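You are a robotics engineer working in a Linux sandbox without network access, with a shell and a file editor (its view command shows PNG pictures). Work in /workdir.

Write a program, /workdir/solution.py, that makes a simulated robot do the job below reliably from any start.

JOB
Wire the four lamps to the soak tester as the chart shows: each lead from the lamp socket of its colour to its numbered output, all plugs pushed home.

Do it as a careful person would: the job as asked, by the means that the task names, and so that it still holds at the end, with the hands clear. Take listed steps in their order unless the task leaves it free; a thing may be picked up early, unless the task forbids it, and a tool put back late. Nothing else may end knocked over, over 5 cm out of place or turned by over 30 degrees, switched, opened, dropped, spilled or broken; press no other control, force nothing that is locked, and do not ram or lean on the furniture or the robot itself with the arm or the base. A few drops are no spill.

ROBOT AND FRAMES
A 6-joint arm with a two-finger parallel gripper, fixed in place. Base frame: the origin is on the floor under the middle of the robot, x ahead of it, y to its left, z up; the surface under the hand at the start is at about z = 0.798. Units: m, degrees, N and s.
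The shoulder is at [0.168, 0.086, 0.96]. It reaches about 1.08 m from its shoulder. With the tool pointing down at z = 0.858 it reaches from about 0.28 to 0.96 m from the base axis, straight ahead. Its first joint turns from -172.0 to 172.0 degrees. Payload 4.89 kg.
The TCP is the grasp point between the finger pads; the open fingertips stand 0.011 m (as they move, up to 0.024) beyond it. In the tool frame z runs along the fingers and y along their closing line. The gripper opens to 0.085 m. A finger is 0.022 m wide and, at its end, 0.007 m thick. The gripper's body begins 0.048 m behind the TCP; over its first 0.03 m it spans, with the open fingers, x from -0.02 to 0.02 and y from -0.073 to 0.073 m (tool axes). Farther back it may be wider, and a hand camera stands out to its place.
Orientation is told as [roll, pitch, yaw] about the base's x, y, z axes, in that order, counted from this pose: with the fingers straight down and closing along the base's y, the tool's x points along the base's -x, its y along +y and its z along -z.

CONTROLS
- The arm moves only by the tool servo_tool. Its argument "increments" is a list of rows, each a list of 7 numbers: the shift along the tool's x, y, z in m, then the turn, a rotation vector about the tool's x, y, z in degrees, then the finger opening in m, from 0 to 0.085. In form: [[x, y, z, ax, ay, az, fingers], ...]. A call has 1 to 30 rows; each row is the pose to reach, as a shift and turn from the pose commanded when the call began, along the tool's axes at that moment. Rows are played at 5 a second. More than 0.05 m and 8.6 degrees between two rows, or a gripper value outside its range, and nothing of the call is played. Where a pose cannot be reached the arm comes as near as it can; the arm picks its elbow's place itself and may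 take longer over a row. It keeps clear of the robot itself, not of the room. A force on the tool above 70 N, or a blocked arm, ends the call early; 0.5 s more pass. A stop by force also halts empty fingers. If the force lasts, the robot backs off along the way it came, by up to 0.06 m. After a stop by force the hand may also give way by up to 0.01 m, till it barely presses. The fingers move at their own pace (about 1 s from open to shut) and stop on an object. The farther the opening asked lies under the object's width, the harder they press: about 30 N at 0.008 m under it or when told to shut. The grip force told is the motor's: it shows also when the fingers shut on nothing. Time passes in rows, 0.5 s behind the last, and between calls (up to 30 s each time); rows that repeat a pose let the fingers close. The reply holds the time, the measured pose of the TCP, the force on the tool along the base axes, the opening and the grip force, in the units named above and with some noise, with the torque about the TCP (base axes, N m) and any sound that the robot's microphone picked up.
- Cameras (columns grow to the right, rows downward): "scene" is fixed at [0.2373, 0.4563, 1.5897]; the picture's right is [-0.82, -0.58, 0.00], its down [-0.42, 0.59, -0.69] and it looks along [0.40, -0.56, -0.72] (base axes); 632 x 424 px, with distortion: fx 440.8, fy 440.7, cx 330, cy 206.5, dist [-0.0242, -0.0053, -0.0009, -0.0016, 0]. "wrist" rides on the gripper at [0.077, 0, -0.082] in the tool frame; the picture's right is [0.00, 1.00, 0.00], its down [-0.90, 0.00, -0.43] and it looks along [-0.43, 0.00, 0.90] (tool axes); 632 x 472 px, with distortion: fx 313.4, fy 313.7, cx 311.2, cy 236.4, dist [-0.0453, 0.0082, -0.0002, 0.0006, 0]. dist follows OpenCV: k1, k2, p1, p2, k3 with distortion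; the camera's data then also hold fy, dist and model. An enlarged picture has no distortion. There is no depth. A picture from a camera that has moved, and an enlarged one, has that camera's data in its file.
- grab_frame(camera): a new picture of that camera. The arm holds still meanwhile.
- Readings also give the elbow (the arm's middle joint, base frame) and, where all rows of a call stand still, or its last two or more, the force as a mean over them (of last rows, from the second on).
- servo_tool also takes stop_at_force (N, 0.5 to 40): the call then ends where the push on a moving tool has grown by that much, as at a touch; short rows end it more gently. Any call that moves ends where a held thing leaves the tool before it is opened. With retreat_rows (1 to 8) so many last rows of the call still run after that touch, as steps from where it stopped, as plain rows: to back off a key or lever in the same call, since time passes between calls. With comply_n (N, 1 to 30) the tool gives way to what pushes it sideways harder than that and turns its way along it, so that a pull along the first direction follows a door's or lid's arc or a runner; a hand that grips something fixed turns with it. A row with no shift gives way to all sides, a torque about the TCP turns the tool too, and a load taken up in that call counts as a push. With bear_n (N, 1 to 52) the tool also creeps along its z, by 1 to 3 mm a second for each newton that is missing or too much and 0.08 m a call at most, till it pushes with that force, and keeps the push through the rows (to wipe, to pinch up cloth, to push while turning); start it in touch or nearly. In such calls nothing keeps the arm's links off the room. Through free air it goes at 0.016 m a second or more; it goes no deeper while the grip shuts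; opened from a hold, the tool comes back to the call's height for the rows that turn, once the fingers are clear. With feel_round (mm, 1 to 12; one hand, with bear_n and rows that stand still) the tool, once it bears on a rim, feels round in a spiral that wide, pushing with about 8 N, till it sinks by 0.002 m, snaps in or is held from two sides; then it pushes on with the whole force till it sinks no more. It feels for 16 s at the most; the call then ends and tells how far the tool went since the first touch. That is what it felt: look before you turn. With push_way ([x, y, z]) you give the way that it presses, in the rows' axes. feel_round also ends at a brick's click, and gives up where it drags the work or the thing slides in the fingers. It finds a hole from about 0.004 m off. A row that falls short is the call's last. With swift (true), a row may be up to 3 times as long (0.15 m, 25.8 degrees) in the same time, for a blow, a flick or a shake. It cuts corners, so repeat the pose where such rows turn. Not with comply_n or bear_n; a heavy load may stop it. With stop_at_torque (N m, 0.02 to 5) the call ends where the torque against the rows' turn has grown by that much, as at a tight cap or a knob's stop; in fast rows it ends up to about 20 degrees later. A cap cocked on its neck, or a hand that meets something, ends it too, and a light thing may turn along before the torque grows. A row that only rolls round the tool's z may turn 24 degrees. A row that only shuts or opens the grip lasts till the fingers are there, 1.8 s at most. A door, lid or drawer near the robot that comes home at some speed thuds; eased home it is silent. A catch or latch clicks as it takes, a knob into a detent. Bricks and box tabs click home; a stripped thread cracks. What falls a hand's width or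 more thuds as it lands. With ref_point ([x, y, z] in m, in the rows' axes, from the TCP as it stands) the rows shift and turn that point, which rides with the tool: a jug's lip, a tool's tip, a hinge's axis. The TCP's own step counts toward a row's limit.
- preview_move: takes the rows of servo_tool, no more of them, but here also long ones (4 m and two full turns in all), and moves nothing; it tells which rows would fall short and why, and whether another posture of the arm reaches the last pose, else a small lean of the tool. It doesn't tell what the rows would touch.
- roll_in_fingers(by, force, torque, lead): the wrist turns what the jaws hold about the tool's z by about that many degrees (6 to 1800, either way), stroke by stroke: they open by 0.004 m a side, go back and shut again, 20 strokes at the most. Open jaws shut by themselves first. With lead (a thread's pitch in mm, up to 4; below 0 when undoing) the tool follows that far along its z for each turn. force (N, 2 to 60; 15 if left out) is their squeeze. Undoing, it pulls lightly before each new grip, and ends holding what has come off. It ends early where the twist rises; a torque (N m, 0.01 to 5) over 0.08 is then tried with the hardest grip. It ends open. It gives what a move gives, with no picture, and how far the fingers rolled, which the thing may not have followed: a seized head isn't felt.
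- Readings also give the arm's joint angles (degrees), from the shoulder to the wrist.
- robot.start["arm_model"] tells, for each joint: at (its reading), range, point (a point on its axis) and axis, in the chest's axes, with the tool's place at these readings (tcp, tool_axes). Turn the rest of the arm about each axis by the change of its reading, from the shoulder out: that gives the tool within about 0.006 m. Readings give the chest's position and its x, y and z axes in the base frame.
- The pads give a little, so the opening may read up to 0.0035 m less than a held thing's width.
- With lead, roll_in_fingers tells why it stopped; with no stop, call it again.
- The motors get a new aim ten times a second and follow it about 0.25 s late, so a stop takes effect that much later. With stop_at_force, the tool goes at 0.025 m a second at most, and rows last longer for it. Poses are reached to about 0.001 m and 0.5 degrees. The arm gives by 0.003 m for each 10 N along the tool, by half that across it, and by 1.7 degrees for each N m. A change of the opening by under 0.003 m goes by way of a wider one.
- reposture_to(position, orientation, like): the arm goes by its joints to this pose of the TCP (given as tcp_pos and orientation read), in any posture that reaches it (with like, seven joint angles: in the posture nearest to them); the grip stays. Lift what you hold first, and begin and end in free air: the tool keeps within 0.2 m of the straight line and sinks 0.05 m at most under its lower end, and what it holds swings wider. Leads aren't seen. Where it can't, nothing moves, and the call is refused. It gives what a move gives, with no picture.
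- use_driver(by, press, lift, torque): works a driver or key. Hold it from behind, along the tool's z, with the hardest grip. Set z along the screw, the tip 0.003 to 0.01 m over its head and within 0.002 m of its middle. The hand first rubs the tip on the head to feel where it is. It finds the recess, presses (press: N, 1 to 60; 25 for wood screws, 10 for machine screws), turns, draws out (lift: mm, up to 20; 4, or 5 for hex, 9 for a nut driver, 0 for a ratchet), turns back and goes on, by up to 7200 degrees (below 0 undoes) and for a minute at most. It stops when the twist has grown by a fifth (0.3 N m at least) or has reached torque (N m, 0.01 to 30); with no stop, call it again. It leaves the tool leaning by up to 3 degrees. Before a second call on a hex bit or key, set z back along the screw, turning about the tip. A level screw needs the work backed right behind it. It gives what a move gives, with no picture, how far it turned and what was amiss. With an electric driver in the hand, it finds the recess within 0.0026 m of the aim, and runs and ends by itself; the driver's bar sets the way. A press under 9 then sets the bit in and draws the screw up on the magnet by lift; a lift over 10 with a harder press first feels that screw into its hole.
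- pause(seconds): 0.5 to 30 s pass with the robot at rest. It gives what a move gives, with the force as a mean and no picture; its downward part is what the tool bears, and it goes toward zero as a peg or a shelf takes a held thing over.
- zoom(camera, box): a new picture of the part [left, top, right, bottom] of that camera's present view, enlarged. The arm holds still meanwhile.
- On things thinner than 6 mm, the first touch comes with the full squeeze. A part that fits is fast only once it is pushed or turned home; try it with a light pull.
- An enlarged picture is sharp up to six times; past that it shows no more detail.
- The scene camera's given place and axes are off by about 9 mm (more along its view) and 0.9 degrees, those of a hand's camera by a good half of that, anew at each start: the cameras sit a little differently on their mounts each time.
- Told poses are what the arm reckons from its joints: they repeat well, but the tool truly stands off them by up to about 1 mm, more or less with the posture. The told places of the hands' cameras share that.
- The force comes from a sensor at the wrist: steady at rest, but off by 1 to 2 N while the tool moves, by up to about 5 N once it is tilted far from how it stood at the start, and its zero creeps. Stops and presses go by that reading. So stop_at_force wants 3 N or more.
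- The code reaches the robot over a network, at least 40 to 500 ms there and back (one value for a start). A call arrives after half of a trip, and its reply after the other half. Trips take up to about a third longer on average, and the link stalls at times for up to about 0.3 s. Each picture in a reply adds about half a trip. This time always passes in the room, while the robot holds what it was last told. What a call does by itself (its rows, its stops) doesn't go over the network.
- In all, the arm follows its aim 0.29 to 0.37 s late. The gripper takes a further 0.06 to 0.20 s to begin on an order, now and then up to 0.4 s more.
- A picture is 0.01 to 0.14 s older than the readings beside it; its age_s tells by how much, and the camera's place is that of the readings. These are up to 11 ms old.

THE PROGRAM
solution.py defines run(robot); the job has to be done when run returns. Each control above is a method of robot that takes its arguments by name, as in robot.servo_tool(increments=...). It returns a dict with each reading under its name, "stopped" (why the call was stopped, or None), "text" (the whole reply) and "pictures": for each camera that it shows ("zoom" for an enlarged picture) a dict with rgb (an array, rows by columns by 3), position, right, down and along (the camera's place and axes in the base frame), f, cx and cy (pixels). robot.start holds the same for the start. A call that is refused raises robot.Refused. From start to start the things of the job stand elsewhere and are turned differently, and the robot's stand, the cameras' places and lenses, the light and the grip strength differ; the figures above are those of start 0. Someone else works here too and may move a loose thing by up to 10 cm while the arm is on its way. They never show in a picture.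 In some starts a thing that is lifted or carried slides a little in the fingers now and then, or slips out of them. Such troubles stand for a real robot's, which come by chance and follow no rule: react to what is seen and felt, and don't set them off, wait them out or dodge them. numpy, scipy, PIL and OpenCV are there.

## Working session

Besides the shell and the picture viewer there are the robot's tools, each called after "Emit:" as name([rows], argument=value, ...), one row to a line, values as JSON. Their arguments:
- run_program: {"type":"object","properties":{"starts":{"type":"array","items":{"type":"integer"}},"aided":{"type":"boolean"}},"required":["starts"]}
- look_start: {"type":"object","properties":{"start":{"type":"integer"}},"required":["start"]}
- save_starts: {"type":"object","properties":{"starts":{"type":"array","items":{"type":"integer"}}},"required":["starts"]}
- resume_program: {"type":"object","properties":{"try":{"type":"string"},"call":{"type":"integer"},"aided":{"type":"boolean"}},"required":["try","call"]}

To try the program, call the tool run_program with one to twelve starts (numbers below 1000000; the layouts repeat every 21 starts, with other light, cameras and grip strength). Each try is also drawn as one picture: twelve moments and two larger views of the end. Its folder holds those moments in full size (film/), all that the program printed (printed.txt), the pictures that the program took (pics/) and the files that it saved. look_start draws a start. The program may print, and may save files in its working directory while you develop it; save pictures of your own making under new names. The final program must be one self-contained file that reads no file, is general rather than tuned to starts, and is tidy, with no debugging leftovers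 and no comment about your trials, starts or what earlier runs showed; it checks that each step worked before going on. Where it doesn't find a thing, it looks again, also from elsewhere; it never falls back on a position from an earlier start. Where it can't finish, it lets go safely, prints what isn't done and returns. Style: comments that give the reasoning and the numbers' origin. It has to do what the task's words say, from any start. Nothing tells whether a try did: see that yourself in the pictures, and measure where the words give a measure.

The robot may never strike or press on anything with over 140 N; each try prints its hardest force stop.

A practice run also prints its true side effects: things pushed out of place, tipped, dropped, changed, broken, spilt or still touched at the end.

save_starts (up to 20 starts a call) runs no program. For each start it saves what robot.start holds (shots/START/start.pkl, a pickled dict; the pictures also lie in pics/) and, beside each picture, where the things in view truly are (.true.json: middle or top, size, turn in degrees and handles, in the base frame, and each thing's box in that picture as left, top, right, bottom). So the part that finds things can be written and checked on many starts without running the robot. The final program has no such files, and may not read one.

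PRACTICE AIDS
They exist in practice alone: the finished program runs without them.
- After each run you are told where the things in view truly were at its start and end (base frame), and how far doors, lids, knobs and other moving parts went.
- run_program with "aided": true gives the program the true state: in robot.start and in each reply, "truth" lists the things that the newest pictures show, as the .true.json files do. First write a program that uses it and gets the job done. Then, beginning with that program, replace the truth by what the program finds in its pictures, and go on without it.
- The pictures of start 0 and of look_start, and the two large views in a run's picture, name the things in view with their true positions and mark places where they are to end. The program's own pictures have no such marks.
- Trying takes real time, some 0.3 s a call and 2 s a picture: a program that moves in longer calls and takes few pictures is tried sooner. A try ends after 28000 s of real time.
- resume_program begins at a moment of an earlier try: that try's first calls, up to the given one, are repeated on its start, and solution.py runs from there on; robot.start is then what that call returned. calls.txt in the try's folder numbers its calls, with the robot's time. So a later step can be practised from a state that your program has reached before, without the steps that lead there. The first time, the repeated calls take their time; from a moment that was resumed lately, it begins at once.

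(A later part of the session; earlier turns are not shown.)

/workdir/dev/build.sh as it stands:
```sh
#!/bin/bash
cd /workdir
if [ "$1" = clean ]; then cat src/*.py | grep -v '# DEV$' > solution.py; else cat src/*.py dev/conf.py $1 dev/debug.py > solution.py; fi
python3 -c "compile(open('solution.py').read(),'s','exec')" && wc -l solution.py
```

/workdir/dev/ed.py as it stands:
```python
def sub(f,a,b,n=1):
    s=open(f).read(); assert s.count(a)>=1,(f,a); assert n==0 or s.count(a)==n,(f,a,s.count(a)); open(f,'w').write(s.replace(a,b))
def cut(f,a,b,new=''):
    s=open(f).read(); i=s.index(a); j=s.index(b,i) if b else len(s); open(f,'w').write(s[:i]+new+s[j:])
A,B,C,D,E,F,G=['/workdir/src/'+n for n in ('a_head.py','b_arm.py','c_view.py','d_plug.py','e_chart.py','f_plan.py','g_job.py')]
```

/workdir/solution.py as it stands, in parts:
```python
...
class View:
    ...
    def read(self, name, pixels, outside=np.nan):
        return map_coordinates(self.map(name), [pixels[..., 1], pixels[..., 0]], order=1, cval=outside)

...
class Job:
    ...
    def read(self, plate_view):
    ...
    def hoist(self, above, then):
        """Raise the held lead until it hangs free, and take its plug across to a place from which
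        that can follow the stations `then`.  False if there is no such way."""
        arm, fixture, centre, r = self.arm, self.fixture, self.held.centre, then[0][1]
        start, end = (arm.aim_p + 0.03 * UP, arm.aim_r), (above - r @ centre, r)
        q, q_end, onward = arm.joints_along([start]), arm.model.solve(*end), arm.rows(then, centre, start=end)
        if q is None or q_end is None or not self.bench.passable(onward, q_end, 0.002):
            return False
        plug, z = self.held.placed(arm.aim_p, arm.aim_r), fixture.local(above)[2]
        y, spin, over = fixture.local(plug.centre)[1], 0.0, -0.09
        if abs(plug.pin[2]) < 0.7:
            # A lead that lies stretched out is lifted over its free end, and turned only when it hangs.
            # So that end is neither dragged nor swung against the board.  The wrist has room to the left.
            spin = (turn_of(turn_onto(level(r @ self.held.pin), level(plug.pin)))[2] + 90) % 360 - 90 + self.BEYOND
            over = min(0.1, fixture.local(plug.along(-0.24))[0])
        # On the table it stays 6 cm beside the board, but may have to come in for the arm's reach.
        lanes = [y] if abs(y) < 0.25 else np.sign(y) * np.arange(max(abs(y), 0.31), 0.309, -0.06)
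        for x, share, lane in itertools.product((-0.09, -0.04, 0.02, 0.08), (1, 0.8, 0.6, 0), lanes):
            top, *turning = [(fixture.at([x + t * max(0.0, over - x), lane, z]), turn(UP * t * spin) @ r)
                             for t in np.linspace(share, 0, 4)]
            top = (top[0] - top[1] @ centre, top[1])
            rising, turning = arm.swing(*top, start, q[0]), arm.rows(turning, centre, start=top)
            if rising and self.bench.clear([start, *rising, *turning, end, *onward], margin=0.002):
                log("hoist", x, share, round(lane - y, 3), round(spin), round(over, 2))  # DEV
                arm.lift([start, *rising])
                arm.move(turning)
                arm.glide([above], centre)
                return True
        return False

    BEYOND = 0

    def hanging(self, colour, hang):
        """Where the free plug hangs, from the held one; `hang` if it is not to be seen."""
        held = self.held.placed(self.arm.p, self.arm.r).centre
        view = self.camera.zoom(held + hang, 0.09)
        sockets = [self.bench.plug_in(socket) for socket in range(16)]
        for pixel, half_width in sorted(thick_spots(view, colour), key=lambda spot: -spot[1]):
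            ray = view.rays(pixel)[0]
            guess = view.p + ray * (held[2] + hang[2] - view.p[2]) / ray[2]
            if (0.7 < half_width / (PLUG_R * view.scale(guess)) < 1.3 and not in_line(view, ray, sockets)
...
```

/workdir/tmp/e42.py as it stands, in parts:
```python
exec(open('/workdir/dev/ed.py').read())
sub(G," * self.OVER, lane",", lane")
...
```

```bash
cd /workdir; cp -r src tmp/src_v7; python3 - <<'E'
exec(open('dev/ed.py').read())
sub(G," % 360 - 90 + self.BEYOND"," % 360 - 90")
sub(G,"    BEYOND = 0\n\n","")
E
dev/build.sh clean; python3 dev/lint.py; sed -n 1,330p solution.py
```

```text
1864 solution.py
long 1385 122
long 1494 121
long 1792 126
"""Wire four lamps to the soak tester as the chart shows."""

import functools
import itertools
import re
from collections import Counter

import cv2
import numpy as np
from scipy.ndimage import gaussian_filter1d, label, map_coordinates
from scipy.optimize import least_squares, linear_sum_assignment
from scipy.signal import convolve
from scipy.spatial.transform import Rotation

UP = np.array([0.0, 0.0, 1.0])
TOOL_DOWN = np.diag([-1.0, 1.0, -1.0])  # tool axes at orientation [0, 0, 0]

# The plug, measured in enlarged pictures: a coloured cylinder with the pin at
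# its front and a black sleeve at its back.  Its "centre" is the cylinder's.
PLUG_R, PLUG_HALF, PIN = 0.0075, 0.013, 0.010
CORD_R, CORD_LENGTH = 0.002, 0.255

# The fixture, triangulated from hand-camera pictures.  Its frame has the origin
# amid the row of lamp sockets, in their face; x runs to the tester, y along the
# row towards lamp A and output 1.  Where it stands is found anew in every run.
PITCH = 0.06
COLUMN_Y = 0.21 - PITCH * np.arange(8)
SOCKETS = np.array([[0.0, y, 0.0] for y in COLUMN_Y]
                   + [[0.08, y, 0.0048] for y in COLUMN_Y])
RING_R = [0.0149] * 8 + [0.0125] * 8
TABLE_Z, RIM_Z, STRIP_Z = -0.0561, 0.003, 0.011
LAMP_Y = (0.18, 0.06, -0.06, -0.18)
STRIP_Y = [y + side for y in LAMP_Y for side in (0.025, -0.025)]
# Its solid parts as boxes: x from, to; y from, to; top.
SOLIDS = np.array(
    [[-2.0, 2.0, -2.0, 2.0, TABLE_Z],                                # table
     [-0.215, 0.115, -0.252, 0.252, -0.045],                         # base board
     [0.055, 0.110, -0.247, 0.247, 0.0048],                          # tester
     [0.108, 0.116, -0.247, 0.247, 0.047]]                           # its number plate
    + [[-0.185, -0.045, y - 0.0515, y + 0.0515, RIM_Z] for y in LAMP_Y]
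    + [[-0.180, -0.050, y - 0.0175, y + 0.0175, STRIP_Z] for y in STRIP_Y]
    + [[-0.018, 0.018, y - 0.049, y + 0.049, 0.0] for y in LAMP_Y]   # socket boxes
    + [[-0.207, -0.022, y - 0.016, y + 0.016, 0.0] for y in LAMP_Y])  # lamp clamps

# The fingertips stand this far beyond the TCP at openings under 0.035 m.
TIP_Z, FINGER_HALF = 0.0237, 0.011


class Trouble(Exception):
    """A step did not work out; the caller looks again and retries."""


# ---------------------------------------------------------------- geometry

def unit(v):
    v = np.asarray(v, float)
    return v / np.linalg.norm(v, axis=-1, keepdims=True)


def turn(rotation_vector):
    """Rotation matrix of a rotation vector in degrees."""
    return Rotation.from_rotvec(np.asarray(rotation_vector, float), degrees=True).as_matrix()


def turn_of(matrix):
    return Rotation.from_matrix(matrix).as_rotvec(degrees=True)


def turn_onto(a, b):
    """The smallest rotation that takes direction a to direction b."""
    axis = np.cross(a, b)
    size = np.linalg.norm(axis)
    return turn(axis / max(size, 1e-12) * np.degrees(np.arctan2(size, a @ b)))


def level(v):
    return unit([v[0], v[1], 0.0])


def segment_distance(points, a, b):
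    """Distance of points from the segment a-b."""
    t = np.clip((points - a) @ (b - a) / max((b - a) @ (b - a), 1e-12), 0, 1)
    return np.linalg.norm(points - a - t[..., None] * (b - a), axis=-1)


# ---------------------------------------------------------------- the arm

class Kinematics:
    """The arm's model, used to see beforehand whether a move can be made."""

    def __init__(self, start):
        model = start["arm_model"]
        self.used = [i for i, axis in enumerate(model["axis"]) if np.any(axis)]
        chest, axes = np.array(start["chest position"]), np.array(start["chest axes"])
        self.at = np.array(model["at"])[self.used]
        self.low, self.high = np.array(model["range"])[self.used].T
        self.points = chest + np.array(model["point"])[self.used] @ axes
        self.axes = unit(np.array(model["axis"])[self.used] @ axes)
        self.tcp = chest + np.array(model["tcp"]) @ axes
        self.tool = Rotation.from_matrix((np.array(model["tool_axes"]) @ axes).T).as_matrix()

    def forward(self, q):
        """TCP, tool axes, and each joint's point and axis at joint angles q."""
        rot, shift = np.eye(3), np.zeros(3)
        points, axes = np.empty((6, 3)), np.empty((6, 3))
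        for i, step in enumerate(turn(self.axes * (q - self.at)[:, None])):
            points[i], axes[i] = rot @ self.points[i] + shift, rot @ self.axes[i]
            rot = rot @ step
            shift = points[i] - rot @ self.points[i]
        return rot @ self.tcp + shift, rot @ self.tool, points, axes

    def follow(self, q, position, rot):
        """Joint angles for a pose, reached from q; None if it is too near a limit."""
        q = np.array(q, float)
        least = 0.0 if self.margin(q) > 0 else self.margin(q) - 1  # an arm at a limit may leave it
        for _ in range(40):
            p, r, points, axes = self.forward(q)
            error = np.r_[position - p, np.radians(turn_of(rot @ r.T))]
            if np.abs(error).max() < 5e-4:
                return q if self.margin(q) > least else None
            jacobian = np.vstack([np.cross(axes, p - points).T, axes.T])
            step = jacobian.T @ np.linalg.solve(jacobian @ jacobian.T + 1e-4 * np.eye(6), error)
            q += np.degrees(step) * min(1.0, 0.4 / np.abs(step).max())
        return None

    def margin(self, q):
        """Degrees to spare.  The model is good to 6 mm only, so the elbow stays 18 degrees
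        bent; the wrist stays 20 degrees off its singular posture.  The last two terms keep
        the upper arm off the robot's body, whose outline was mapped with preview_move."""
        return min((q - self.low).min() - 6, (self.high - q).min() - 6, q[2] - 18, q[4] - 20, 160 - q[4],
                   q[0] + 105.5 + 0.6 * max(0.0, q[1] - 22), q[1] + 14 + 0.55 * max(0.0, 48 - q[0]))

    def solve(self, position, rot):
        """Joint angles for a pose in the posture of the start, whatever the way there."""
        wrist = position - 0.24 * rot[:, 2] - self.points[0]
        bearing = np.degrees(np.arctan2(wrist[1], wrist[0]) - np.arcsin(
            min(0.9, 0.134 / np.hypot(wrist[0], wrist[1]))))  # 0.134: the wrist's side offset
        q = np.array([bearing, 20.0, 90.0, 110.0, 90.0, 0.0])
        _, r, _, axes = self.forward(q)
        twist = turn_of(turn_onto(rot[:, 2], r[:, 2]) @ rot @ r.T) @ axes[5]
        for spin in (twist, twist - 360 * np.sign(twist)):
            q[5] = spin
            found = self.follow(q, position, rot) if abs(spin) < 230 else None
            if found is not None and self.margin(found) > 0:
                return found
        return None

    def balls(self, q):
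        """Balls (x, y, z, radius) round the forearm's end and the wrist joints."""
        _, _, points, axes = self.forward(q)
        elbow, first, second, flange = points[2:]
        third = flange - 0.1 * axes[5]  # where the last two axes cross
        forearm = [first + 0.3 * (elbow - first), first, first + 0.35 * (first - second)]
        wrist = [(first + second) / 2, second + 0.3 * (second - third), second, (second + third) / 2,
                 *(third + along * axes[5] for along in (-0.03, 0.0, 0.05, 0.1, 0.15))]
        return np.c_[forearm + wrist, [0.075] * len(forearm) + [0.052] * len(wrist)]


@functools.lru_cache
def hand_balls(opening):
    """Balls (x, y, z, radius) in tool axes that fill the hand and its camera,
    after the given finger sizes and pictures of the linkage."""
    half = opening / 2
    balls = [[0, 0, -0.095, 0.042], [0, 0, -0.13, 0.042], [0, 0, -0.16, 0.042],
             [0, 0, -0.07, 0.026], [-0.04, 0, -0.115, 0.018],
             [0.082, 0, -0.093, 0.021], [0.055, 0, -0.11, 0.015]]
    for side in (-1, 1):
        for x in (-0.009, 0.0, 0.009):
            balls += [[x, side * (half + y), TIP_Z - 0.002, 0.002] for y in (0.002, 0.005)]
            balls += [[x * 0.8, side * (half + 0.004), TIP_Z - z, 0.004] for z in (0.009, 0.018)]
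        for x in (-0.006, 0.006):
            balls += [[x, side * (half + 0.006), -0.004, 0.006],
                      [x, side * (half + 0.011), -0.019, 0.008],
                      [x, side * (half + 0.025), -0.028, 0.008],
                      [x * 2, side * (half / 2 + 0.012), -0.042, 0.009]]
        balls += [[0, side * (half * 0.75 + 0.034), -0.041, 0.01],
                  [0, side * (half * 0.5 + 0.044), -0.055, 0.01],
                  [0, side * (half * 0.2 + 0.056), -0.07, 0.011],
                  [0, side * 0.044, -0.078, 0.012]]
    return np.array(balls, float)


class Arm:
    """Moves the tool.  Rows count from the commanded pose, so that is kept here."""

    ROW_M, ROW_DEG, ROWS = 0.049, 8.4, 30  # just under servo_tool's limits

    def __init__(self, robot):
        self.robot = robot
        self.model = Kinematics(robot.start)
        self.sounds = Counter()  # how often each sound was heard
        self.take(robot.start)
        self.aim_p, self.aim_r = self.p, self.r
        self.opening = min(robot.start["width"], 0.085)

    def take(self, reply):
        self.p = np.array(reply["tcp_pos"])
        self.r = Rotation.from_euler("xyz", reply["orientation"], degrees=True).as_matrix() @ TOOL_DOWN
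        self.q = np.array(reply["joint angles"])[self.model.used]
        self.force = np.array(reply.get("mean force", reply["contact_force"]))
        self.width, self.time = reply["width"], reply["time_s"]
        self.stopped = reply["stopped"]
        for line in re.findall(r"heard: (.*)", reply["text"]):
            self.sounds.update(re.findall(r"snap|pop", line))

    def row(self, p, r):
        return [*map(float, self.aim_r.T @ (p - self.aim_p)), *map(float, turn_of(self.aim_r.T @ r)),
                float(self.opening)]

    def allows(self, poses):
        """Ask the robot whether it can follow the poses; the model does not show its stand."""
        stride = -(-len(poses) // self.ROWS)
        rows = np.array([self.row(p, r) for p, r in poses[::-stride][::-1]])
        for last, spin in zip(rows[:, 3:6], rows[1:, 3:6]):
            if np.linalg.norm(spin - last) > 180:  # go on turning the same way past half a turn
                spin *= 1 - 360 / np.linalg.norm(spin)
        return "would fall short" not in self.robot.preview_move(increments=rows.tolist())

    def play(self, poses, **options):
        """Run the poses as rows; False if the robot ended them early."""
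        while poses:
            rows = []
            for p, r in poses[:self.ROWS]:
                if rows and np.linalg.norm(rows[-1][3:6]) > 150:  # rotation vectors wrap at 180
                    break
                rows.append(self.row(p, r))
            reply = self.robot.servo_tool(increments=rows, **options)
            self.take(reply)
            if self.stopped or "out of reach" in reply["text"]:
                self.aim_p, self.aim_r = self.p, self.r
                self.stopped = self.stopped or "out of reach"
                return False
            self.aim_p, self.aim_r = poses[len(rows) - 1]
            poses = poses[len(rows):]
        return True

    def rows(self, stations, point=np.zeros(3), step=ROW_M, start=None):
        """Poses that take a point of the tool along straight lines.  A station is
        (place, tool axes) or (place, tool axes, step)."""
        last_p, last_r = start or (self.aim_p, self.aim_r)
        poses = []
        for station in stations:
            place, rot = station[:2]
            origin, spin = last_p + last_r @ point, turn_of(last_r.T @ rot)
            angle = np.linalg.norm(spin)
            length = np.linalg.norm(place - origin) + np.radians(angle) * np.linalg.norm(point)
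            count = int(np.ceil(max(length / (station[2:] or [step])[0], angle / self.ROW_DEG, 1e-6)))
            for t in np.arange(1, count + 1) / count:
                r = last_r @ turn(spin * t)
                poses.append((origin + (place - origin) * t - r @ point, r))
            last_p, last_r = poses[-1]
        return poses

    def joints_along(self, poses, q=None):
        """The joint angles at each pose, or None if the arm cannot follow them."""
        q, found = self.q if q is None else q, []
        for p, r in poses:
            q = self.model.follow(q, p, r)
            if q is None:
                return None
            found.append(q)
        return found

    def move(self, stations, point=np.zeros(3), step=ROW_M, rest=0):
        poses = self.rows(stations, point, step)
        if not self.play(poses + poses[-1:] * rest):
            raise Trouble(f"a move ended early: {self.stopped}")

    def feel(self, p, r, force):
        """Go slowly towards a pose; whether the tool met something on the way."""
        poses, way = self.rows([(p, r)], step=0.005), unit(p - self.aim_p)
        if self.play(poses + poses[-1:] * 2, stop_at_force=force):
            return False
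        if "on the row's line" in self.stopped:  # the measured pose is off by what the touch bends
            self.aim_p, self.aim_r = p + way * ((self.p - p) @ way), r
        return True

    def lift(self, stations):
        """Follow the stations slowly, and give slack again if what the tool holds is held back.  A lead
        weighs next to nothing, but the force reading wanders by up to 7 N as the tool tilts."""
        poses = self.rows(stations, step=0.025)
        if not self.play(poses, stop_at_force=12):
            reached = np.argmin([np.linalg.norm(p - self.p) for p, _ in poses])
            self.move(poses[:reached + 1][::-1][:5])
            raise Trouble("the lead is caught on something")

    def recentre(self):
        """At rest in free air, poses are reached to about 1 mm.  Any more is an error in the
        commanded pose as kept here, which a stop has left behind."""
        if np.linalg.norm(self.aim_p - self.p) > 0.002:
            self.aim_p = self.p

    def glide(self, places, point, step=0.04):
        """Take a point of the tool through places without setting a hanging lead swinging:
        the path is averaged twice over the swing's period of 0.9 s, which is 4.5 rows."""
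        path = np.array([p for p, _ in self.rows([(place, self.aim_r) for place in places], point, step)])
        period = np.array([0.25, 1, 1, 1, 1, 0.25]) / 4.5
        steps = convolve(np.diff(path, axis=0, prepend=[self.aim_p]), np.convolve(period, period)[:, None])
        self.move([(p, self.aim_r) for p in self.aim_p + np.cumsum(steps, axis=0)])

    def rest(self, seconds):
        self.take(self.robot.pause(seconds=seconds))

    def grip(self, opening):
        self.opening = opening
        self.play([(self.aim_p, self.aim_r)])

    def swing(self, p, r, start=None, q=None):
        """Stations to a pose.  They turn the tool the way the joints allow, which
        may be the long way round, and bow in where the line leaves the reach."""
        from_p, from_r = start or (self.aim_p, self.aim_r)
        q = self.q if q is None else q
        goal = self.model.solve(p, r)
        if goal is None:
            return None
        options = [[(p, r)]]
        middle = [self.model.forward(q + (goal - q) * t)[:2] for t in (0.25, 0.5, 0.75)]
        options.append([(from_p + (p - from_p) * t, m[1]) for t, m in zip((0.25, 0.5, 0.75), middle)]
                       + [(p, r)])
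        options.append([(np.maximum(m[0], [-9, -9, min(from_p[2], p[2])]), m[1]) for m in middle]
                       + [(p, r)])
        for stations in options:
            if self.joints_along(self.rows(stations, start=(from_p, from_r)), q) is not None:
                return stations
        return None


# ---------------------------------------------------------------- pictures

def colour_cast(picture):
```

```bash
cd /workdir; sed -n 330,880p solution.py
```

```text
def colour_cast(picture):
    """A camera's tint, from the greys that make up most of the room."""
    pixels = cv2.GaussianBlur(np.asarray(picture["rgb"], np.float32), (0, 0), 1.5).reshape(-1, 3)
    grey = pixels.mean(1)
    plain = (grey > 70) & (pixels.max(1) < 245) & (np.ptp(pixels, axis=1) < 0.25 * grey)
    return np.median(pixels[plain] / grey[plain, None], axis=0) if plain.any() else np.ones(3)


class View:
    """A picture with its camera, in the base frame."""

    def __init__(self, picture, cast=np.ones(3), mount_error=np.zeros(6)):
        self.rgb = (np.asarray(picture["rgb"]) / cast).astype(np.float32)
        self.told_p = np.array(picture["position"], float)
        self.told_r = Rotation.from_matrix(
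            np.c_[picture["right"], picture["down"], picture["along"]]).as_matrix()
        self.f = np.array([picture["f"], picture.get("fy") or picture["f"]], float)
        self.centre = np.array([picture["cx"], picture["cy"]], float)
        self.dist = np.array(picture.get("dist", np.zeros(5)), float)
        self.size = np.array(self.rgb.shape[1::-1])
        self.maps = {}
        self.correct(mount_error)

    def correct(self, mount_error):
        """Apply the camera's shift (m) and turn (degrees) on its mount."""
        self.p = self.told_p + self.told_r @ mount_error[:3]
        self.r = self.told_r @ turn(mount_error[3:])

    def project(self, points):
        local = (np.asarray(points) - self.p) @ self.r
        # Points behind or far beside the camera are kept outside the picture.
        x, y = np.moveaxis(np.clip(local[..., :2] / np.maximum(local[..., 2:], 1e-6), -1.8, 1.8), -1, 0)
        k1, k2, p1, p2, k3 = self.dist
        r2 = x * x + y * y
        gain = 1 + r2 * (k1 + r2 * (k2 + r2 * k3))
        return self.centre + self.f * np.stack([x * gain + 2 * p1 * x * y + p2 * (r2 + 2 * x * x),
                                                y * gain + p1 * (r2 + 2 * y * y) + 2 * p2 * x * y], -1)

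    def rays(self, pixels):
        flat = (np.asarray(pixels, float).reshape(-1, 1, 2) - self.centre) / self.f
        flat = cv2.undistortPoints(flat, np.eye(3), self.dist).reshape(-1, 2)
        return unit(np.c_[flat, np.ones(len(flat))]) @ self.r.T

    def scale(self, point):
        """Pixels per metre at a point."""
        return self.f[0] / max((point - self.p) @ self.r[:, 2], 1e-3)

    def shows(self, points, border=3):
        pixels = self.project(points)
        return np.all((pixels > border) & (pixels < self.size - border), axis=-1)

    def map(self, name):
        """'grey' is the mean of the channels and 'bright' the strongest.  'orange' and 'blue' tell how
        pure that colour is, whatever the light: about 0.4 on the leads, under 0.1 on the bench."""
        if name not in self.maps:
            red, green, blue = np.moveaxis(cv2.GaussianBlur(self.rgb, (0, 0), 0.6), -1, 0)
            light = np.minimum(red + green + blue + 25, 450)  # capped, for whitish highlights
            if name == "grey":
                self.maps[name] = (red + green + blue) / 3
            elif name == "bright":
                self.maps[name] = np.max([red, green, blue], axis=0)
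            elif name == "orange":  # the second term rules out the clamps' red
                self.maps[name] = np.minimum(red - blue, 5 * (green - blue)) / light
            else:
                self.maps[name] = (blue - red) / light
        return self.maps[name]

    def mask(self, colour, strictness=1.0):
        return (self.map(colour) > strictness * PURE[colour]).astype(np.uint8)

    def read(self, name, pixels, outside=np.nan):
        return map_coordinates(self.map(name), [pixels[..., 1], pixels[..., 0]], order=1, cval=outside)

    def sample(self, name, points, outside=np.nan):
        return self.read(name, self.project(points), outside)


PURE = {"orange": 0.24, "blue": 0.21}  # about half-way between a lead and its background
COLOURS = ("orange", "blue")  # of the lamp sockets, alternating from lamp A on


class Camera:
    """The hand camera."""

    def __init__(self, robot, arm):
        self.robot, self.arm = robot, arm
        picture = robot.start["pictures"]["wrist"]
        self.cast, self.mount_error = colour_cast(picture), np.zeros(6)
        self.lens = View(picture)  # moved into tool axes, it tells where things will appear
        self.lens.told_p, self.lens.told_r = arm.r.T @ (self.lens.p - arm.p), arm.r.T @ self.lens.r
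        self.lens.correct(self.mount_error)

    def look(self):
        return View(self.robot.grab_frame(camera="wrist")["pictures"]["wrist"], self.cast, self.mount_error)

    def zoom(self, point, radius):
        """An enlarged picture that shows at least this far round a point."""
        self.lens.correct(self.mount_error)
        local, size = self.arm.r.T @ (point - self.arm.p), self.lens.size
        share = np.clip(2 * radius * self.lens.scale(local) / size[1], 1 / 6, 1)  # sharp up to six times
        corner = np.clip(self.lens.project(local) - share * size / 2, 0, (1 - share) * size)
        reply = self.robot.zoom(camera="wrist", box=[int(v) for v in (*corner, *(corner + share * size))])
        return View(reply["pictures"]["zoom"], self.cast, self.mount_error)

    def pose_for(self, target, heading, slant, distance):
        """The tool pose that looks at a target along a heading, `slant` degrees off the
        vertical.  It appears 15 degrees above the picture's middle, clear of the fingers."""
        side = np.cross(UP, heading)
        rot = turn(side * (10.5 - slant)) @ np.c_[heading, side, UP] @ TOOL_DOWN
        eye = target + distance * turn(-side * slant) @ UP
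        return eye - rot @ self.lens.p, rot


def falling_edge(profiles, offsets):
    """Where each profile falls most steeply, and by how much it falls there."""
    slope = -gaussian_filter1d(profiles, 2.0, axis=-1, order=1, mode="nearest")
    index = np.arange(slope.shape[-1])
    near = np.abs(index - slope.argmax(-1)[..., None]) <= 6
    weight = np.clip(slope - 0.5 * slope.max(-1, keepdims=True), 0, None) * near
    return (weight * offsets).sum(-1) / (weight.sum(-1) + 1e-12), (slope * near).sum(-1)


# ---------------------------------------------------------------- the fixture

class Fixture:
    """The lamp board's place: its origin and its turn about the vertical."""

    def __init__(self, pose):
        self.pose = np.array(pose, float)  # x, y, z, degrees
        self.r = turn(UP * self.pose[3])
        self.x, self.y = self.r[:, 0], self.r[:, 1]
        self.sockets = self.at(SOCKETS)

    def at(self, local):
        return self.pose[:3] + np.asarray(local, float) @ self.r.T

    def local(self, points):
        return (np.asarray(points) - self.pose[:3]) @ self.r

    def heading(self, degrees):
        return self.r @ turn(UP * degrees)[:, 0]

    def height(self, points):
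        """Height of the table or fixture under the points."""
        x, y, _ = np.moveaxis(self.local(points)[..., None, :], -1, 0)
        over = (x > SOLIDS[:, 0]) & (x < SOLIDS[:, 1]) & (y > SOLIDS[:, 2]) & (y < SOLIDS[:, 3])
        return self.pose[2] + np.where(over, SOLIDS[:, 4], TABLE_Z).max(-1)

    def distance(self, points):
        """Distance of the points from table and fixture, below 0 inside."""
        x, y, z = np.moveaxis(self.local(points)[..., None, :], -1, 0)
        out = np.stack([np.maximum(SOLIDS[:, 0] - x, x - SOLIDS[:, 1]),
                        np.maximum(SOLIDS[:, 2] - y, y - SOLIDS[:, 3]), z - SOLIDS[:, 4]])
        return (np.linalg.norm(np.maximum(out, 0), axis=0) + np.minimum(out.max(0), 0)).min(-1)

    def resting_place(self, origin, ray, radius):
        """Where on a ray a round thing of this radius would lie."""
        far = (self.pose[2] + TABLE_Z + radius - origin[2]) / min(ray[2], -0.2)
        points = origin + np.linspace(0.3, 1, 150)[:, None] * far * ray
        down = points[:, 2] - radius <= self.height(points)
        return points[down.argmax() if down.any() else -1]


CIRCLE = np.array([[np.cos(a), np.sin(a), 0] for a in np.arange(48) * np.pi / 24])


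def ring_profile(view, index, points):
    """A reading that is high on socket ring `index` and about 0.4 lower round it."""
    if index < 8:
        return view.sample(COLOURS[index % 2], points)
    return -0.4 * np.log(view.sample("grey", points) + 10)


def find_ring(view, index, guess, search):
    """The centre of a socket's ring near the guess and in the plane of the guess,
    or None.  A third of the ring may be hidden."""
    radius = RING_R[index]
    grid = np.linspace(-search, search, 2 * int(search / 0.0015) + 3)
    tries = guess + np.array([[x, y, 0] for x in grid for y in grid])
    step = (ring_profile(view, index, tries[:, None] + CIRCLE[::2] * (radius - 0.002))
            - ring_profile(view, index, tries[:, None] + CIRCLE[::2] * (radius + 0.002)))
    centre = tries[np.clip(np.nan_to_num(step), -0.2, 0.2).mean(1).argmax()]
    offsets = np.linspace(-0.0025, 0.0025, 31)
    for _ in range(2):
        profiles = ring_profile(view, index, centre + CIRCLE[:, None] * (radius + offsets)[:, None])
        edge, fall = falling_edge(np.nan_to_num(profiles), offsets)
        good = (fall > 0.08) & np.isfinite(profiles).all(1)
        design = np.c_[CIRCLE[:, :2], np.ones(len(CIRCLE))]
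        for limit in (0.0015, 0.0008, 0.0005):
            if good.sum() < 30:
                return None
            fit = np.linalg.lstsq(design[good], edge[good], rcond=None)[0]
            good &= np.abs(edge - design @ fit) < limit
        centre = centre + [fit[0], fit[1], 0]
    return centre if good.sum() >= 30 and abs(fit[2]) < 0.0012 else None


def ring_spots(view, colour, height):
    """Where patches the size of a lamp socket's ring lie, taken to be at this height."""
    spots = [np.full(3, np.inf)]
    for strictness in (1.0, 0.7, 0.45):  # glare and blur make some rings pale
        _, _, stats, centres = cv2.connectedComponentsWithStats(view.mask(colour, strictness))
        for (_, _, width, tall, pixels), ray in zip(stats[1:], view.rays(centres)[1:]):
            place = view.p + ray * (height - view.p[2]) / min(ray[2], -0.1)
            area = pixels / view.scale(place) ** 2 * (ray @ view.r[:, 2]) / max(-ray[2], 0.1)
            # A ring's face measures 5.3 square centimetres.
            if (2.5e-4 < area < 12e-4 and pixels > 0.35 * width * tall
                    and np.linalg.norm(spots - place, axis=1).min() > 0.012):
                spots.append(place)
    return np.array(spots[1:]).reshape(-1, 3)


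def find_fixture(view, height):
    """Look for the row of eight coloured rings in a picture.  Gives the fixture
    and how many rings agree.  `height` needs to be right to about 5 cm only."""
    spots = [ring_spots(view, colour, height) for colour in COLOURS]
    best = (0, 0.0, None)
    for orange in spots[0]:
        for blue in spots[1]:
            gap = np.linalg.norm(orange - blue)
            if not 0.8 * PITCH < gap < 1.2 * PITCH:
                continue
            for first, second in [(i, i + s) for i in (0, 2, 4, 6) for s in (1, -1) if i + s >= 0]:
                columns, places = [first, second], [orange, blue]
                for column in sorted(set(range(8)) - {first, second}, key=lambda c: abs(c - first)):
                    slope, start = np.polyfit(columns, places, 1)
                    miss = np.linalg.norm(spots[column % 2] - start - slope * column, axis=1)
                    if miss.min() < 0.011:
                        columns.append(column)
                        places.append(spots[column % 2][miss.argmin()])
                if len(columns) < max(4, best[0]):
                    continue
                # The pitch as it appears tells the true height of the row.
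                slope, start = np.polyfit(columns, places, 1)
                origin = view.p + (start + 3.5 * slope - view.p) * PITCH / np.linalg.norm(slope)
                fixture = Fixture([*origin, np.degrees(np.arctan2(slope[0], -slope[1]))])
                # The pale tester, not the dark board, must lie 8 cm behind the row.
                between = np.array([[x, y + 0.03, 0.0048] for x in (0.075, 0.085) for y in COLUMN_Y[1:]])
                pale = np.mean(view.sample("grey", fixture.at(between), 0.0)
                               - view.sample("grey", fixture.at(between * [0.45, 1, 0]), 0.0))
                if (len(columns), pale) > best[:2] and pale > 15:
                    best = (len(columns), pale, fixture)
    return best[2], best[0]


def calibrate(views, fixture, mount_error):
    """Fit the fixture's place and the hand camera's mounting error to the socket
    rings in pictures from several sides.  Also gives the misfit in pixels."""
    fit = None
    for search in (0.012, 0.003):
        seen = []
        for view in views:
            view.correct(mount_error)
            rings = [(i, find_ring(view, i, fixture.sockets[i], search)) for i in range(16)]
            rings = [(i, view.project(ring)) for i, ring in rings if ring is not None]
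            if len(rings) >= 4:
                seen.append((view, [i for i, _ in rings], np.array([pixel for _, pixel in rings])))
        if len(seen) < min(3, len(views)):
            raise Trouble("too few socket rings in view")

        def misfit(x):
            sockets = Fixture(x[:4]).sockets
            parts = [0.2 * x[4:] / [0.005, 0.005, 0.005, 0.6, 0.6, 0.6]]  # the stated mounting errors
            for view, which, pixels in seen:
                view.correct(x[4:])
                parts.append((view.project(sockets[which]) - pixels).ravel())
            return np.concatenate(parts)

        fit = least_squares(misfit, np.r_[fixture.pose, mount_error], loss="soft_l1", f_scale=0.4,
                            x_scale=[1e-3] * 3 + [0.2] + [1e-3] * 3 + [0.2] * 3)
        fixture, mount_error = Fixture(fit.x[:4]), fit.x[4:]
    for view in views:
        view.correct(mount_error)
    return fixture, mount_error, float(np.median(np.abs(fit.fun[6:])))


# ---------------------------------------------------------------- plugs in pictures

class Plug:
    """A plug's centre and the direction of its pin; `support` is the share of
    its outline that a picture confirmed."""

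    def __init__(self, centre, pin, support=0.0):
        self.centre, self.pin, self.support = np.array(centre, float), unit(pin), support

    def along(self, distance):
        return self.centre + self.pin * distance

    @property
    def tip(self):
        return self.along(PLUG_HALF + PIN)

    def seen_from(self, p, r):
        """The plug in the axes of a frame."""
        return Plug(r.T @ (self.centre - p), r.T @ self.pin, self.support)

    def placed(self, p, r):
        return Plug(p + r @ self.centre, r @ self.pin, self.support)


def outline(plug, eye):
    """Points on the outline of the plug's coloured part as seen from the eye, a
    direction along the outline and one out of it at each, and the part they are on."""
    sight = eye - plug.centre
    axial = sight @ plug.pin
    near = unit(sight - axial * plug.pin)
    side = np.cross(plug.pin, near)
    graze = np.arccos(min(0.9, PLUG_R / (sight @ near)))
    points, tangents, outward, parts = [], [], [], []
    for part, sign in enumerate((-1, 1)):
        out = near * np.cos(graze) + sign * side * np.sin(graze)
        for s in np.linspace(-0.85, 0.85, 16) * PLUG_HALF:
            points.append(plug.along(s) + PLUG_R * out)
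            tangents.append(plug.pin), outward.append(out), parts.append(part)
    # At an end that faces the eye the far rim is the outline, less what the pin or
    # sleeve hides; at the other end it is the near rim.
    for part, sign, hidden in ((2, 1, 0.0036), (3, -1, 0.0054)):
        facing = sign * axial > PLUG_HALF
        for lateral in np.linspace(-0.88, 0.88, 14):
            if not facing or abs(lateral) * PLUG_R > hidden:
                depth = np.sqrt(1 - lateral ** 2) * (-1 if facing else 1)
                points.append(plug.along(sign * PLUG_HALF) + PLUG_R * (near * depth + side * lateral))
                tangents.append(side * depth - near * lateral)
                outward.append(sign * plug.pin + 0.3 * (near * depth + side * lateral))
                parts.append(part)
    return np.array(points), np.array(tangents), np.array(outward), np.array(parts)


def fit_plug(views, colour, plug, reach=0.003, slack=(0.006, 12.0)):
    """Move a guess of the plug until its outline lies on the colour's edges in the
    pictures.  `reach` is how far edges are sought; `slack` (m, degrees) is the doubt
    in the guess, which holds what the pictures cannot tell."""
    first = plug
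    sideways = unit(np.cross(plug.pin, np.eye(3)[np.abs(plug.pin).argmin()]))
    tilts = np.array([sideways, np.cross(plug.pin, sideways)])
    # Pictures from different postures disagree by up to 1 mm, and a white lamp eats into the
    # outline.  So each may shift and widen it a little, unless it is the only one.
    own_doubts = [5e-4, 5e-4, 3e-4] if len(views) > 1 else [1e-6] * 3
    doubts = [slack[0]] * 3 + [np.radians(slack[1])] * 2 + own_doubts * len(views)
    prior, x = np.diag(1 / np.array(doubts)), np.zeros(len(doubts))
    for span in np.geomspace(reach, 0.0007, 6):
        plug = Plug(first.centre + x[:3], first.pin + x[3:5] @ tilts)
        design, errors, found, scatter = [], [], [], []
        for view, own in zip(views, np.eye(len(views))):
            points, tangents, outward, parts = outline(plug, view.p)
            pixels, scale = view.project(points), view.scale(plug.centre)
            normals = unit(view.project(points + 1e-4 * tangents) - pixels)[:, ::-1] * [1, -1]
            normals *= np.sign(((view.project(points + 1e-4 * outward) - pixels) * normals).sum(1))[:, None]
            offsets = np.linspace(-1, 1, 31) * max(span * scale, 3.0)
            own_rates = np.kron(own, np.c_[normals, np.ones(len(normals))]) * scale
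            steps = (own_rates @ x[5:])[:, None] + offsets
            profiles = view.read(colour, pixels[:, None] + normals[:, None] * steps[..., None])
            edge, fall = falling_edge(np.nan_to_num(profiles), offsets)
            good = (fall > 0.1) & np.isfinite(profiles).all(1) & (profiles[:, :16].max(1) > PURE[colour])
            lever = (points - plug.centre) @ plug.pin
            moves = [np.tile(axis, (len(points), 1)) for axis in np.eye(3)] + [np.outer(lever, t) for t in tilts]
            rates = np.array([((view.project(points + 1e-4 * m) - pixels) * normals).sum(1) / 1e-4 for m in moves]).T
            rates = np.c_[rates, own_rates]
            noise = 0.5 + 6e-5 * scale  # pixels: the grain, and the plug's rounded edges
            design.append(rates[good] / noise), errors.append(edge[good] / noise)
            scatter.append(np.full(good.sum(), max(1.0, 0.3 * span * scale / noise)))
            close = good & (np.abs(edge) < 2 * noise)
            found.append([close[parts == part].mean() for part in range(4)])
        design, errors, scatter = np.vstack(design), np.concatenate(errors), np.concatenate(scatter)
        step = np.zeros(len(x))
        for _ in range(4):
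            weight = 1 / np.sqrt(1 + ((errors - design @ step) / scatter) ** 2) / scatter
            step = np.linalg.lstsq(np.vstack([design * weight[:, None], prior]),
                                   np.r_[errors * weight, -prior @ x], rcond=None)[0]
        x = x + step
    return Plug(first.centre + x[:3], first.pin + x[3:5] @ tilts, float(np.mean(found)))


def fit_held(view, colour, plug):
    """The gripped plug, which may have slid or turned between the pads; None if it is not
    to be seen.  The pads shade its sides, so its two ends are used: their places tell the
    slide, their distance apart the depth, and the curves of their rims the tilt."""
    near = unit(np.cross(plug.pin, np.cross(view.p - plug.centre, plug.pin)))
    side = np.cross(plug.pin, near)
    steps = np.linspace(-0.032, 0.032, 321)
    line = plug.centre + PLUG_R * near + steps[:, None] * plug.pin
    purity = np.median([view.sample(colour, line + t * side, 0.0) for t in (-0.002, 0, 0.002)], axis=0)
    # In the hand's shadow the colour is less pure than in the open.
    runs, _ = label(purity > np.clip(0.5 * np.percentile(purity, 80), 0.08, 0.8 * PURE[colour]))
    body = steps[runs == 1 + np.bincount(runs, minlength=2)[1:].argmax()]
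    if not 0.017 < len(body) * 2e-4 < 0.033:
        return None
    plug = Plug(plug.along(body.mean()), plug.pin)
    offsets = np.linspace(-0.002, 0.002, 61)
    flanks = [falling_edge(np.mean([view.sample(colour, plug.along(s) + sign * side * (PLUG_R + offsets[:, None]), 0.0)
                                    for s in (-0.0118, 0.011, 0.0118)], axis=0), offsets)[0] for sign in (1, -1)]
    plug = Plug(plug.centre + side * (flanks[0] - flanks[1]) / 2, plug.pin)
    lateral = np.linspace(-0.85, 0.85, 11)[:, None]

    def rims(x):
        centre, pin = plug.along(x[0]) + x[1] * near, turn(side * x[2]) @ plug.pin
        arc = np.cross(side, pin) * np.sqrt(1 - lateral ** 2)
        # The colour seems to reach 0.2 mm past each end.  The eye sees the far rim of a face
        # that is turned to it; at the back, the foot of the sleeve (radius 4.75 mm) hides that.
        front, back = (centre + sign * (PLUG_HALF + 0.0002) * pin for sign in (1, -1))
        facing = (view.p - back) @ pin < 0
        return view.project(np.vstack([
            front + PLUG_R * (side * lateral - arc * np.sign((view.p - front) @ pin)),
            back + 0.00475 * side * lateral + (0.00475 * arc if facing else np.cross(side, pin) * np.sqrt(
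                PLUG_R ** 2 - (0.00475 * lateral) ** 2))]))

    x, scale = np.zeros(3), view.scale(plug.centre)
    ahead = unit(view.project(plug.tip) - view.project(plug.centre)) * np.repeat([1, -1], 11)[:, None]
    for span in (0.004, 0.0015):
        offsets = np.linspace(-span, span, 61) * scale
        edge, fall = falling_edge(view.read(colour, rims(x)[:, None] + ahead[:, None] * offsets[:, None], 0.0), offsets)
        seen = rims(x) + ahead * edge[:, None]
        x = least_squares(lambda x: np.r_[((rims(x) - seen) * ahead).sum(1) * (fall > 0.05) / (1.2e-4 * scale),
                                          x[1] / 0.003, x[2] / 8], x, loss="soft_l1", x_scale=[1e-3, 1e-3, 3]).x
    return Plug(plug.along(x[0]) + x[1] * near, turn(side * x[2]) @ plug.pin)


def likeness(view, colour, centres, pins):
    """How much the picture looks like a plug at each centre and pin direction:
    colour on the body and none beside it, a dark sleeve, then the cord.  1 is best."""
    side = unit(np.cross(pins, view.p - centres) + 1e-9)

    def spots(places):
        s, t = np.array(places).T[:, None, :, None] * 1e-3
        return centres[:, None] + pins[:, None] * s + side[:, None] * t

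    def coloured(places):
        return np.clip(view.sample(colour, spots(places), 0.0) / PURE[colour] * 2 - 1.5, 0, 1)

    body = [(s, t) for s in (-10, -5, 0, 5, 10) for t in (-5.5, 0, 5.5)]
    beside = [(s, t) for s in (-9, 0, 9) for t in (-10, 10)] + [(19, -5), (19, 5), (20, 0)]
    sleeve = [(-19, 0), (-21, 0)]
    dark = view.sample("grey", spots(sleeve), 255.0).mean(1) / (view.sample("grey", spots(body), 0.0).mean(1) + 1)
    cord = coloured([(-28, t) for t in (-3, -1.5, 0, 1.5, 3)]).max(1)
    return (0.6 * coloured(body).mean(1) - 0.5 * coloured(beside).mean(1) - 0.15 * coloured(sleeve).mean(1)
            + 0.3 * np.clip((0.8 - dark) / 0.3, 0, 1) + 0.1 * cord)


PIN_TRIES = np.array([[np.cos(a) * np.cos(dip), np.sin(a) * np.cos(dip), -np.sin(dip)]
                      for dip, count in ((0, 36), (0.5, 24), (1.0, 16), (1.4, 6), (-0.5, 16))
                      for a in np.arange(count) * 2 * np.pi / count])


def thick_spots(view, colour):
    """The middles of coloured patches thicker than a cord, and their half-widths."""
    depth = cv2.distanceTransform(view.mask(colour), cv2.DIST_L2, cv2.DIST_MASK_PRECISE)
    peaks = (depth >= cv2.dilate(depth, np.ones((7, 7))) - 0.5) & (depth >= 3.0)
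    count, labels, _, centres = cv2.connectedComponentsWithStats(peaks.astype(np.uint8))
    return [(centres[i], float(depth[labels == i].max())) for i in range(1, count)]


def plug_at(views, colour, guesses):
    """The plug that best explains the pictures near one of the guessed centres, or None."""

    def alike(centres, pins):
        return np.mean([likeness(view, colour, centres, pins) for view in views], axis=0)

    def best_of(places):
        centres, pins = np.repeat(places, len(PIN_TRIES), axis=0), np.tile(PIN_TRIES, (len(places), 1))
        scores = alike(centres, pins) - 0.06 * np.abs(pins[:, 2])  # of two that look alike, the flatter one
        return Plug(centres[scores.argmax()], pins[scores.argmax()], scores.max())

    pin = best_of(guesses).pin
    plug = best_of(np.array([c + pin * s for c in guesses for s in np.linspace(-0.006, 0.006, 7)]))
    if plug.support < 0.5:
        return None
    plug = fit_plug(views, colour, fit_plug(views, colour, plug))
    return plug if plug.support > 0.5 and alike(plug.centre[None], plug.pin[None])[0] > 0.62 else None


def in_line(view, ray, plugs, within=0.012):
    return any(np.linalg.norm(np.cross(plug.centre - view.p, ray)) < within for plug in plugs)


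def find_plugs(view, colour, fixture, known=()):
    """The plugs of a colour that lie on or near the table and the fixture, but for the known ones."""
    plugs = []
    for pixel, half_width in sorted(thick_spots(view, colour), key=lambda spot: -spot[1]):
        ray = view.rays(pixel)[0]
        rest = fixture.resting_place(view.p, ray, PLUG_R)
        ratio = half_width / (PLUG_R * view.scale(rest))
        if not 0.68 < ratio < 1.6 or in_line(view, ray, [*plugs, *known]):
            continue
        # One that looks too large for that place is nearer, held up by its cord.
        guesses = [rest] + [view.p + (rest - view.p) / ratio] * int(ratio > 1.08)
        plug = plug_at([view], colour, np.array(guesses))
        if plug is not None:
            plugs.append(plug)
    return plugs


def settle(plug, view, fixture):
    """One picture tells a plug's height and tilt poorly: seen square on, its rounded ends make it
    seem to dip by up to 16 degrees.  If it may be lying flat on the surface under it, it is taken to."""
    ray = unit(plug.centre - view.p)
    centre = fixture.resting_place(view.p, ray, PLUG_R)
    surface = fixture.height(centre)
    centre = view.p + ray * (surface + PLUG_R - view.p[2]) / ray[2]
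    pin = unit(plug.pin - ray * plug.pin[2] / ray[2])
    distance = np.linalg.norm(centre - view.p)
    doubt = 1.2 / (2 * PLUG_R * view.scale(centre))  # a little over a pixel of the plug's width
    flat = np.all(fixture.height([centre + 0.006 * pin, centre - 0.008 * pin]) == surface)
    near = np.linalg.norm(centre - plug.centre) < 0.003 + 1.8 * doubt * distance
    if flat and near and -0.3 - 4 * doubt < plug.pin[2] < 0.14 + 4 * doubt:
        return Plug(centre, pin, plug.support)
    return plug


def socket_shows(view, socket, colour, mouth):
    """What a picture tells of a socket: "home", "high", "empty", or None if it is hidden.  The
    black sleeve of a plug that is home seems to begin 27 mm over the socket, give or take 0.7;
    one that has not snapped in stands 3 mm higher or more."""

    def coloured(points, name=colour):
        return view.sample(name, points, 0.0) > 0.8 * PURE[name]

    hole, heights = mouth + 0.0025 * CIRCLE[::4], np.arange(0.016, 0.038, 0.0002)
    if not view.shows(np.vstack([hole, mouth + 0.04 * UP])).all():
        return None
    if np.mean([coloured(hole, name) for name in COLOURS]) < 0.05:
        return "empty" if find_ring(view, socket, mouth, 0.002) is not None else None
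    # Three lines up the body, over its back and along the sleeve, whose radius is 4.75 mm.
    near = [turn(UP * degrees) @ level(view.p - mouth) for degrees in (-20, 0, 20)]
    lines = mouth + 0.00475 * np.array(near)[:, None] + heights[:, None] * UP
    bright = view.sample("bright", lines)
    foot, _ = falling_edge(bright.mean(0), heights)
    above, below = (np.abs(heights - foot - middle) < 0.002 for middle in (0.003, -0.003))
    # A plug hides the hole, which tells it from the coloured ring round an empty socket.
    if not (coloured(hole).mean() > 0.7 and coloured(lines)[:, below].sum() > 45 and above.sum() > 10
            and np.percentile(bright[:, above], 70) < 0.5 * np.median(bright[:, below])):
        return None
    return "home" if foot < 0.0287 else "high"


# ---------------------------------------------------------------- cords in pictures

def cord_points(view, fixture, plugs):
    """Points of all that is coloured but these plugs, taken to be cords lying flat."""
    mask = np.max([view.mask(colour, 0.8) for colour in COLOURS], axis=0)
    for plug in plugs:
        hull = cv2.convexHull(view.project(outline(plug, view.p)[0]).round().astype(np.int32))
        cv2.fillPoly(mask, [hull], 0)
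        cv2.polylines(mask, [hull], True, 0, int(4 + 0.003 * view.scale(plug.centre)))
    step = max(1, int(0.001 * view.scale(view.p + 0.2 * view.r[:, 2])))
    pixels = np.argwhere(mask[::step, ::step])[:, ::-1] * step
    if not len(pixels):
        return np.zeros((0, 3))
    rays = view.rays(pixels)
    rays = rays[rays[:, 2] < -0.3]
    points = np.zeros_like(rays)
    for surface in fixture.pose[2] + np.array([TABLE_Z, RIM_Z, STRIP_Z]):  # the highest hit counts
```

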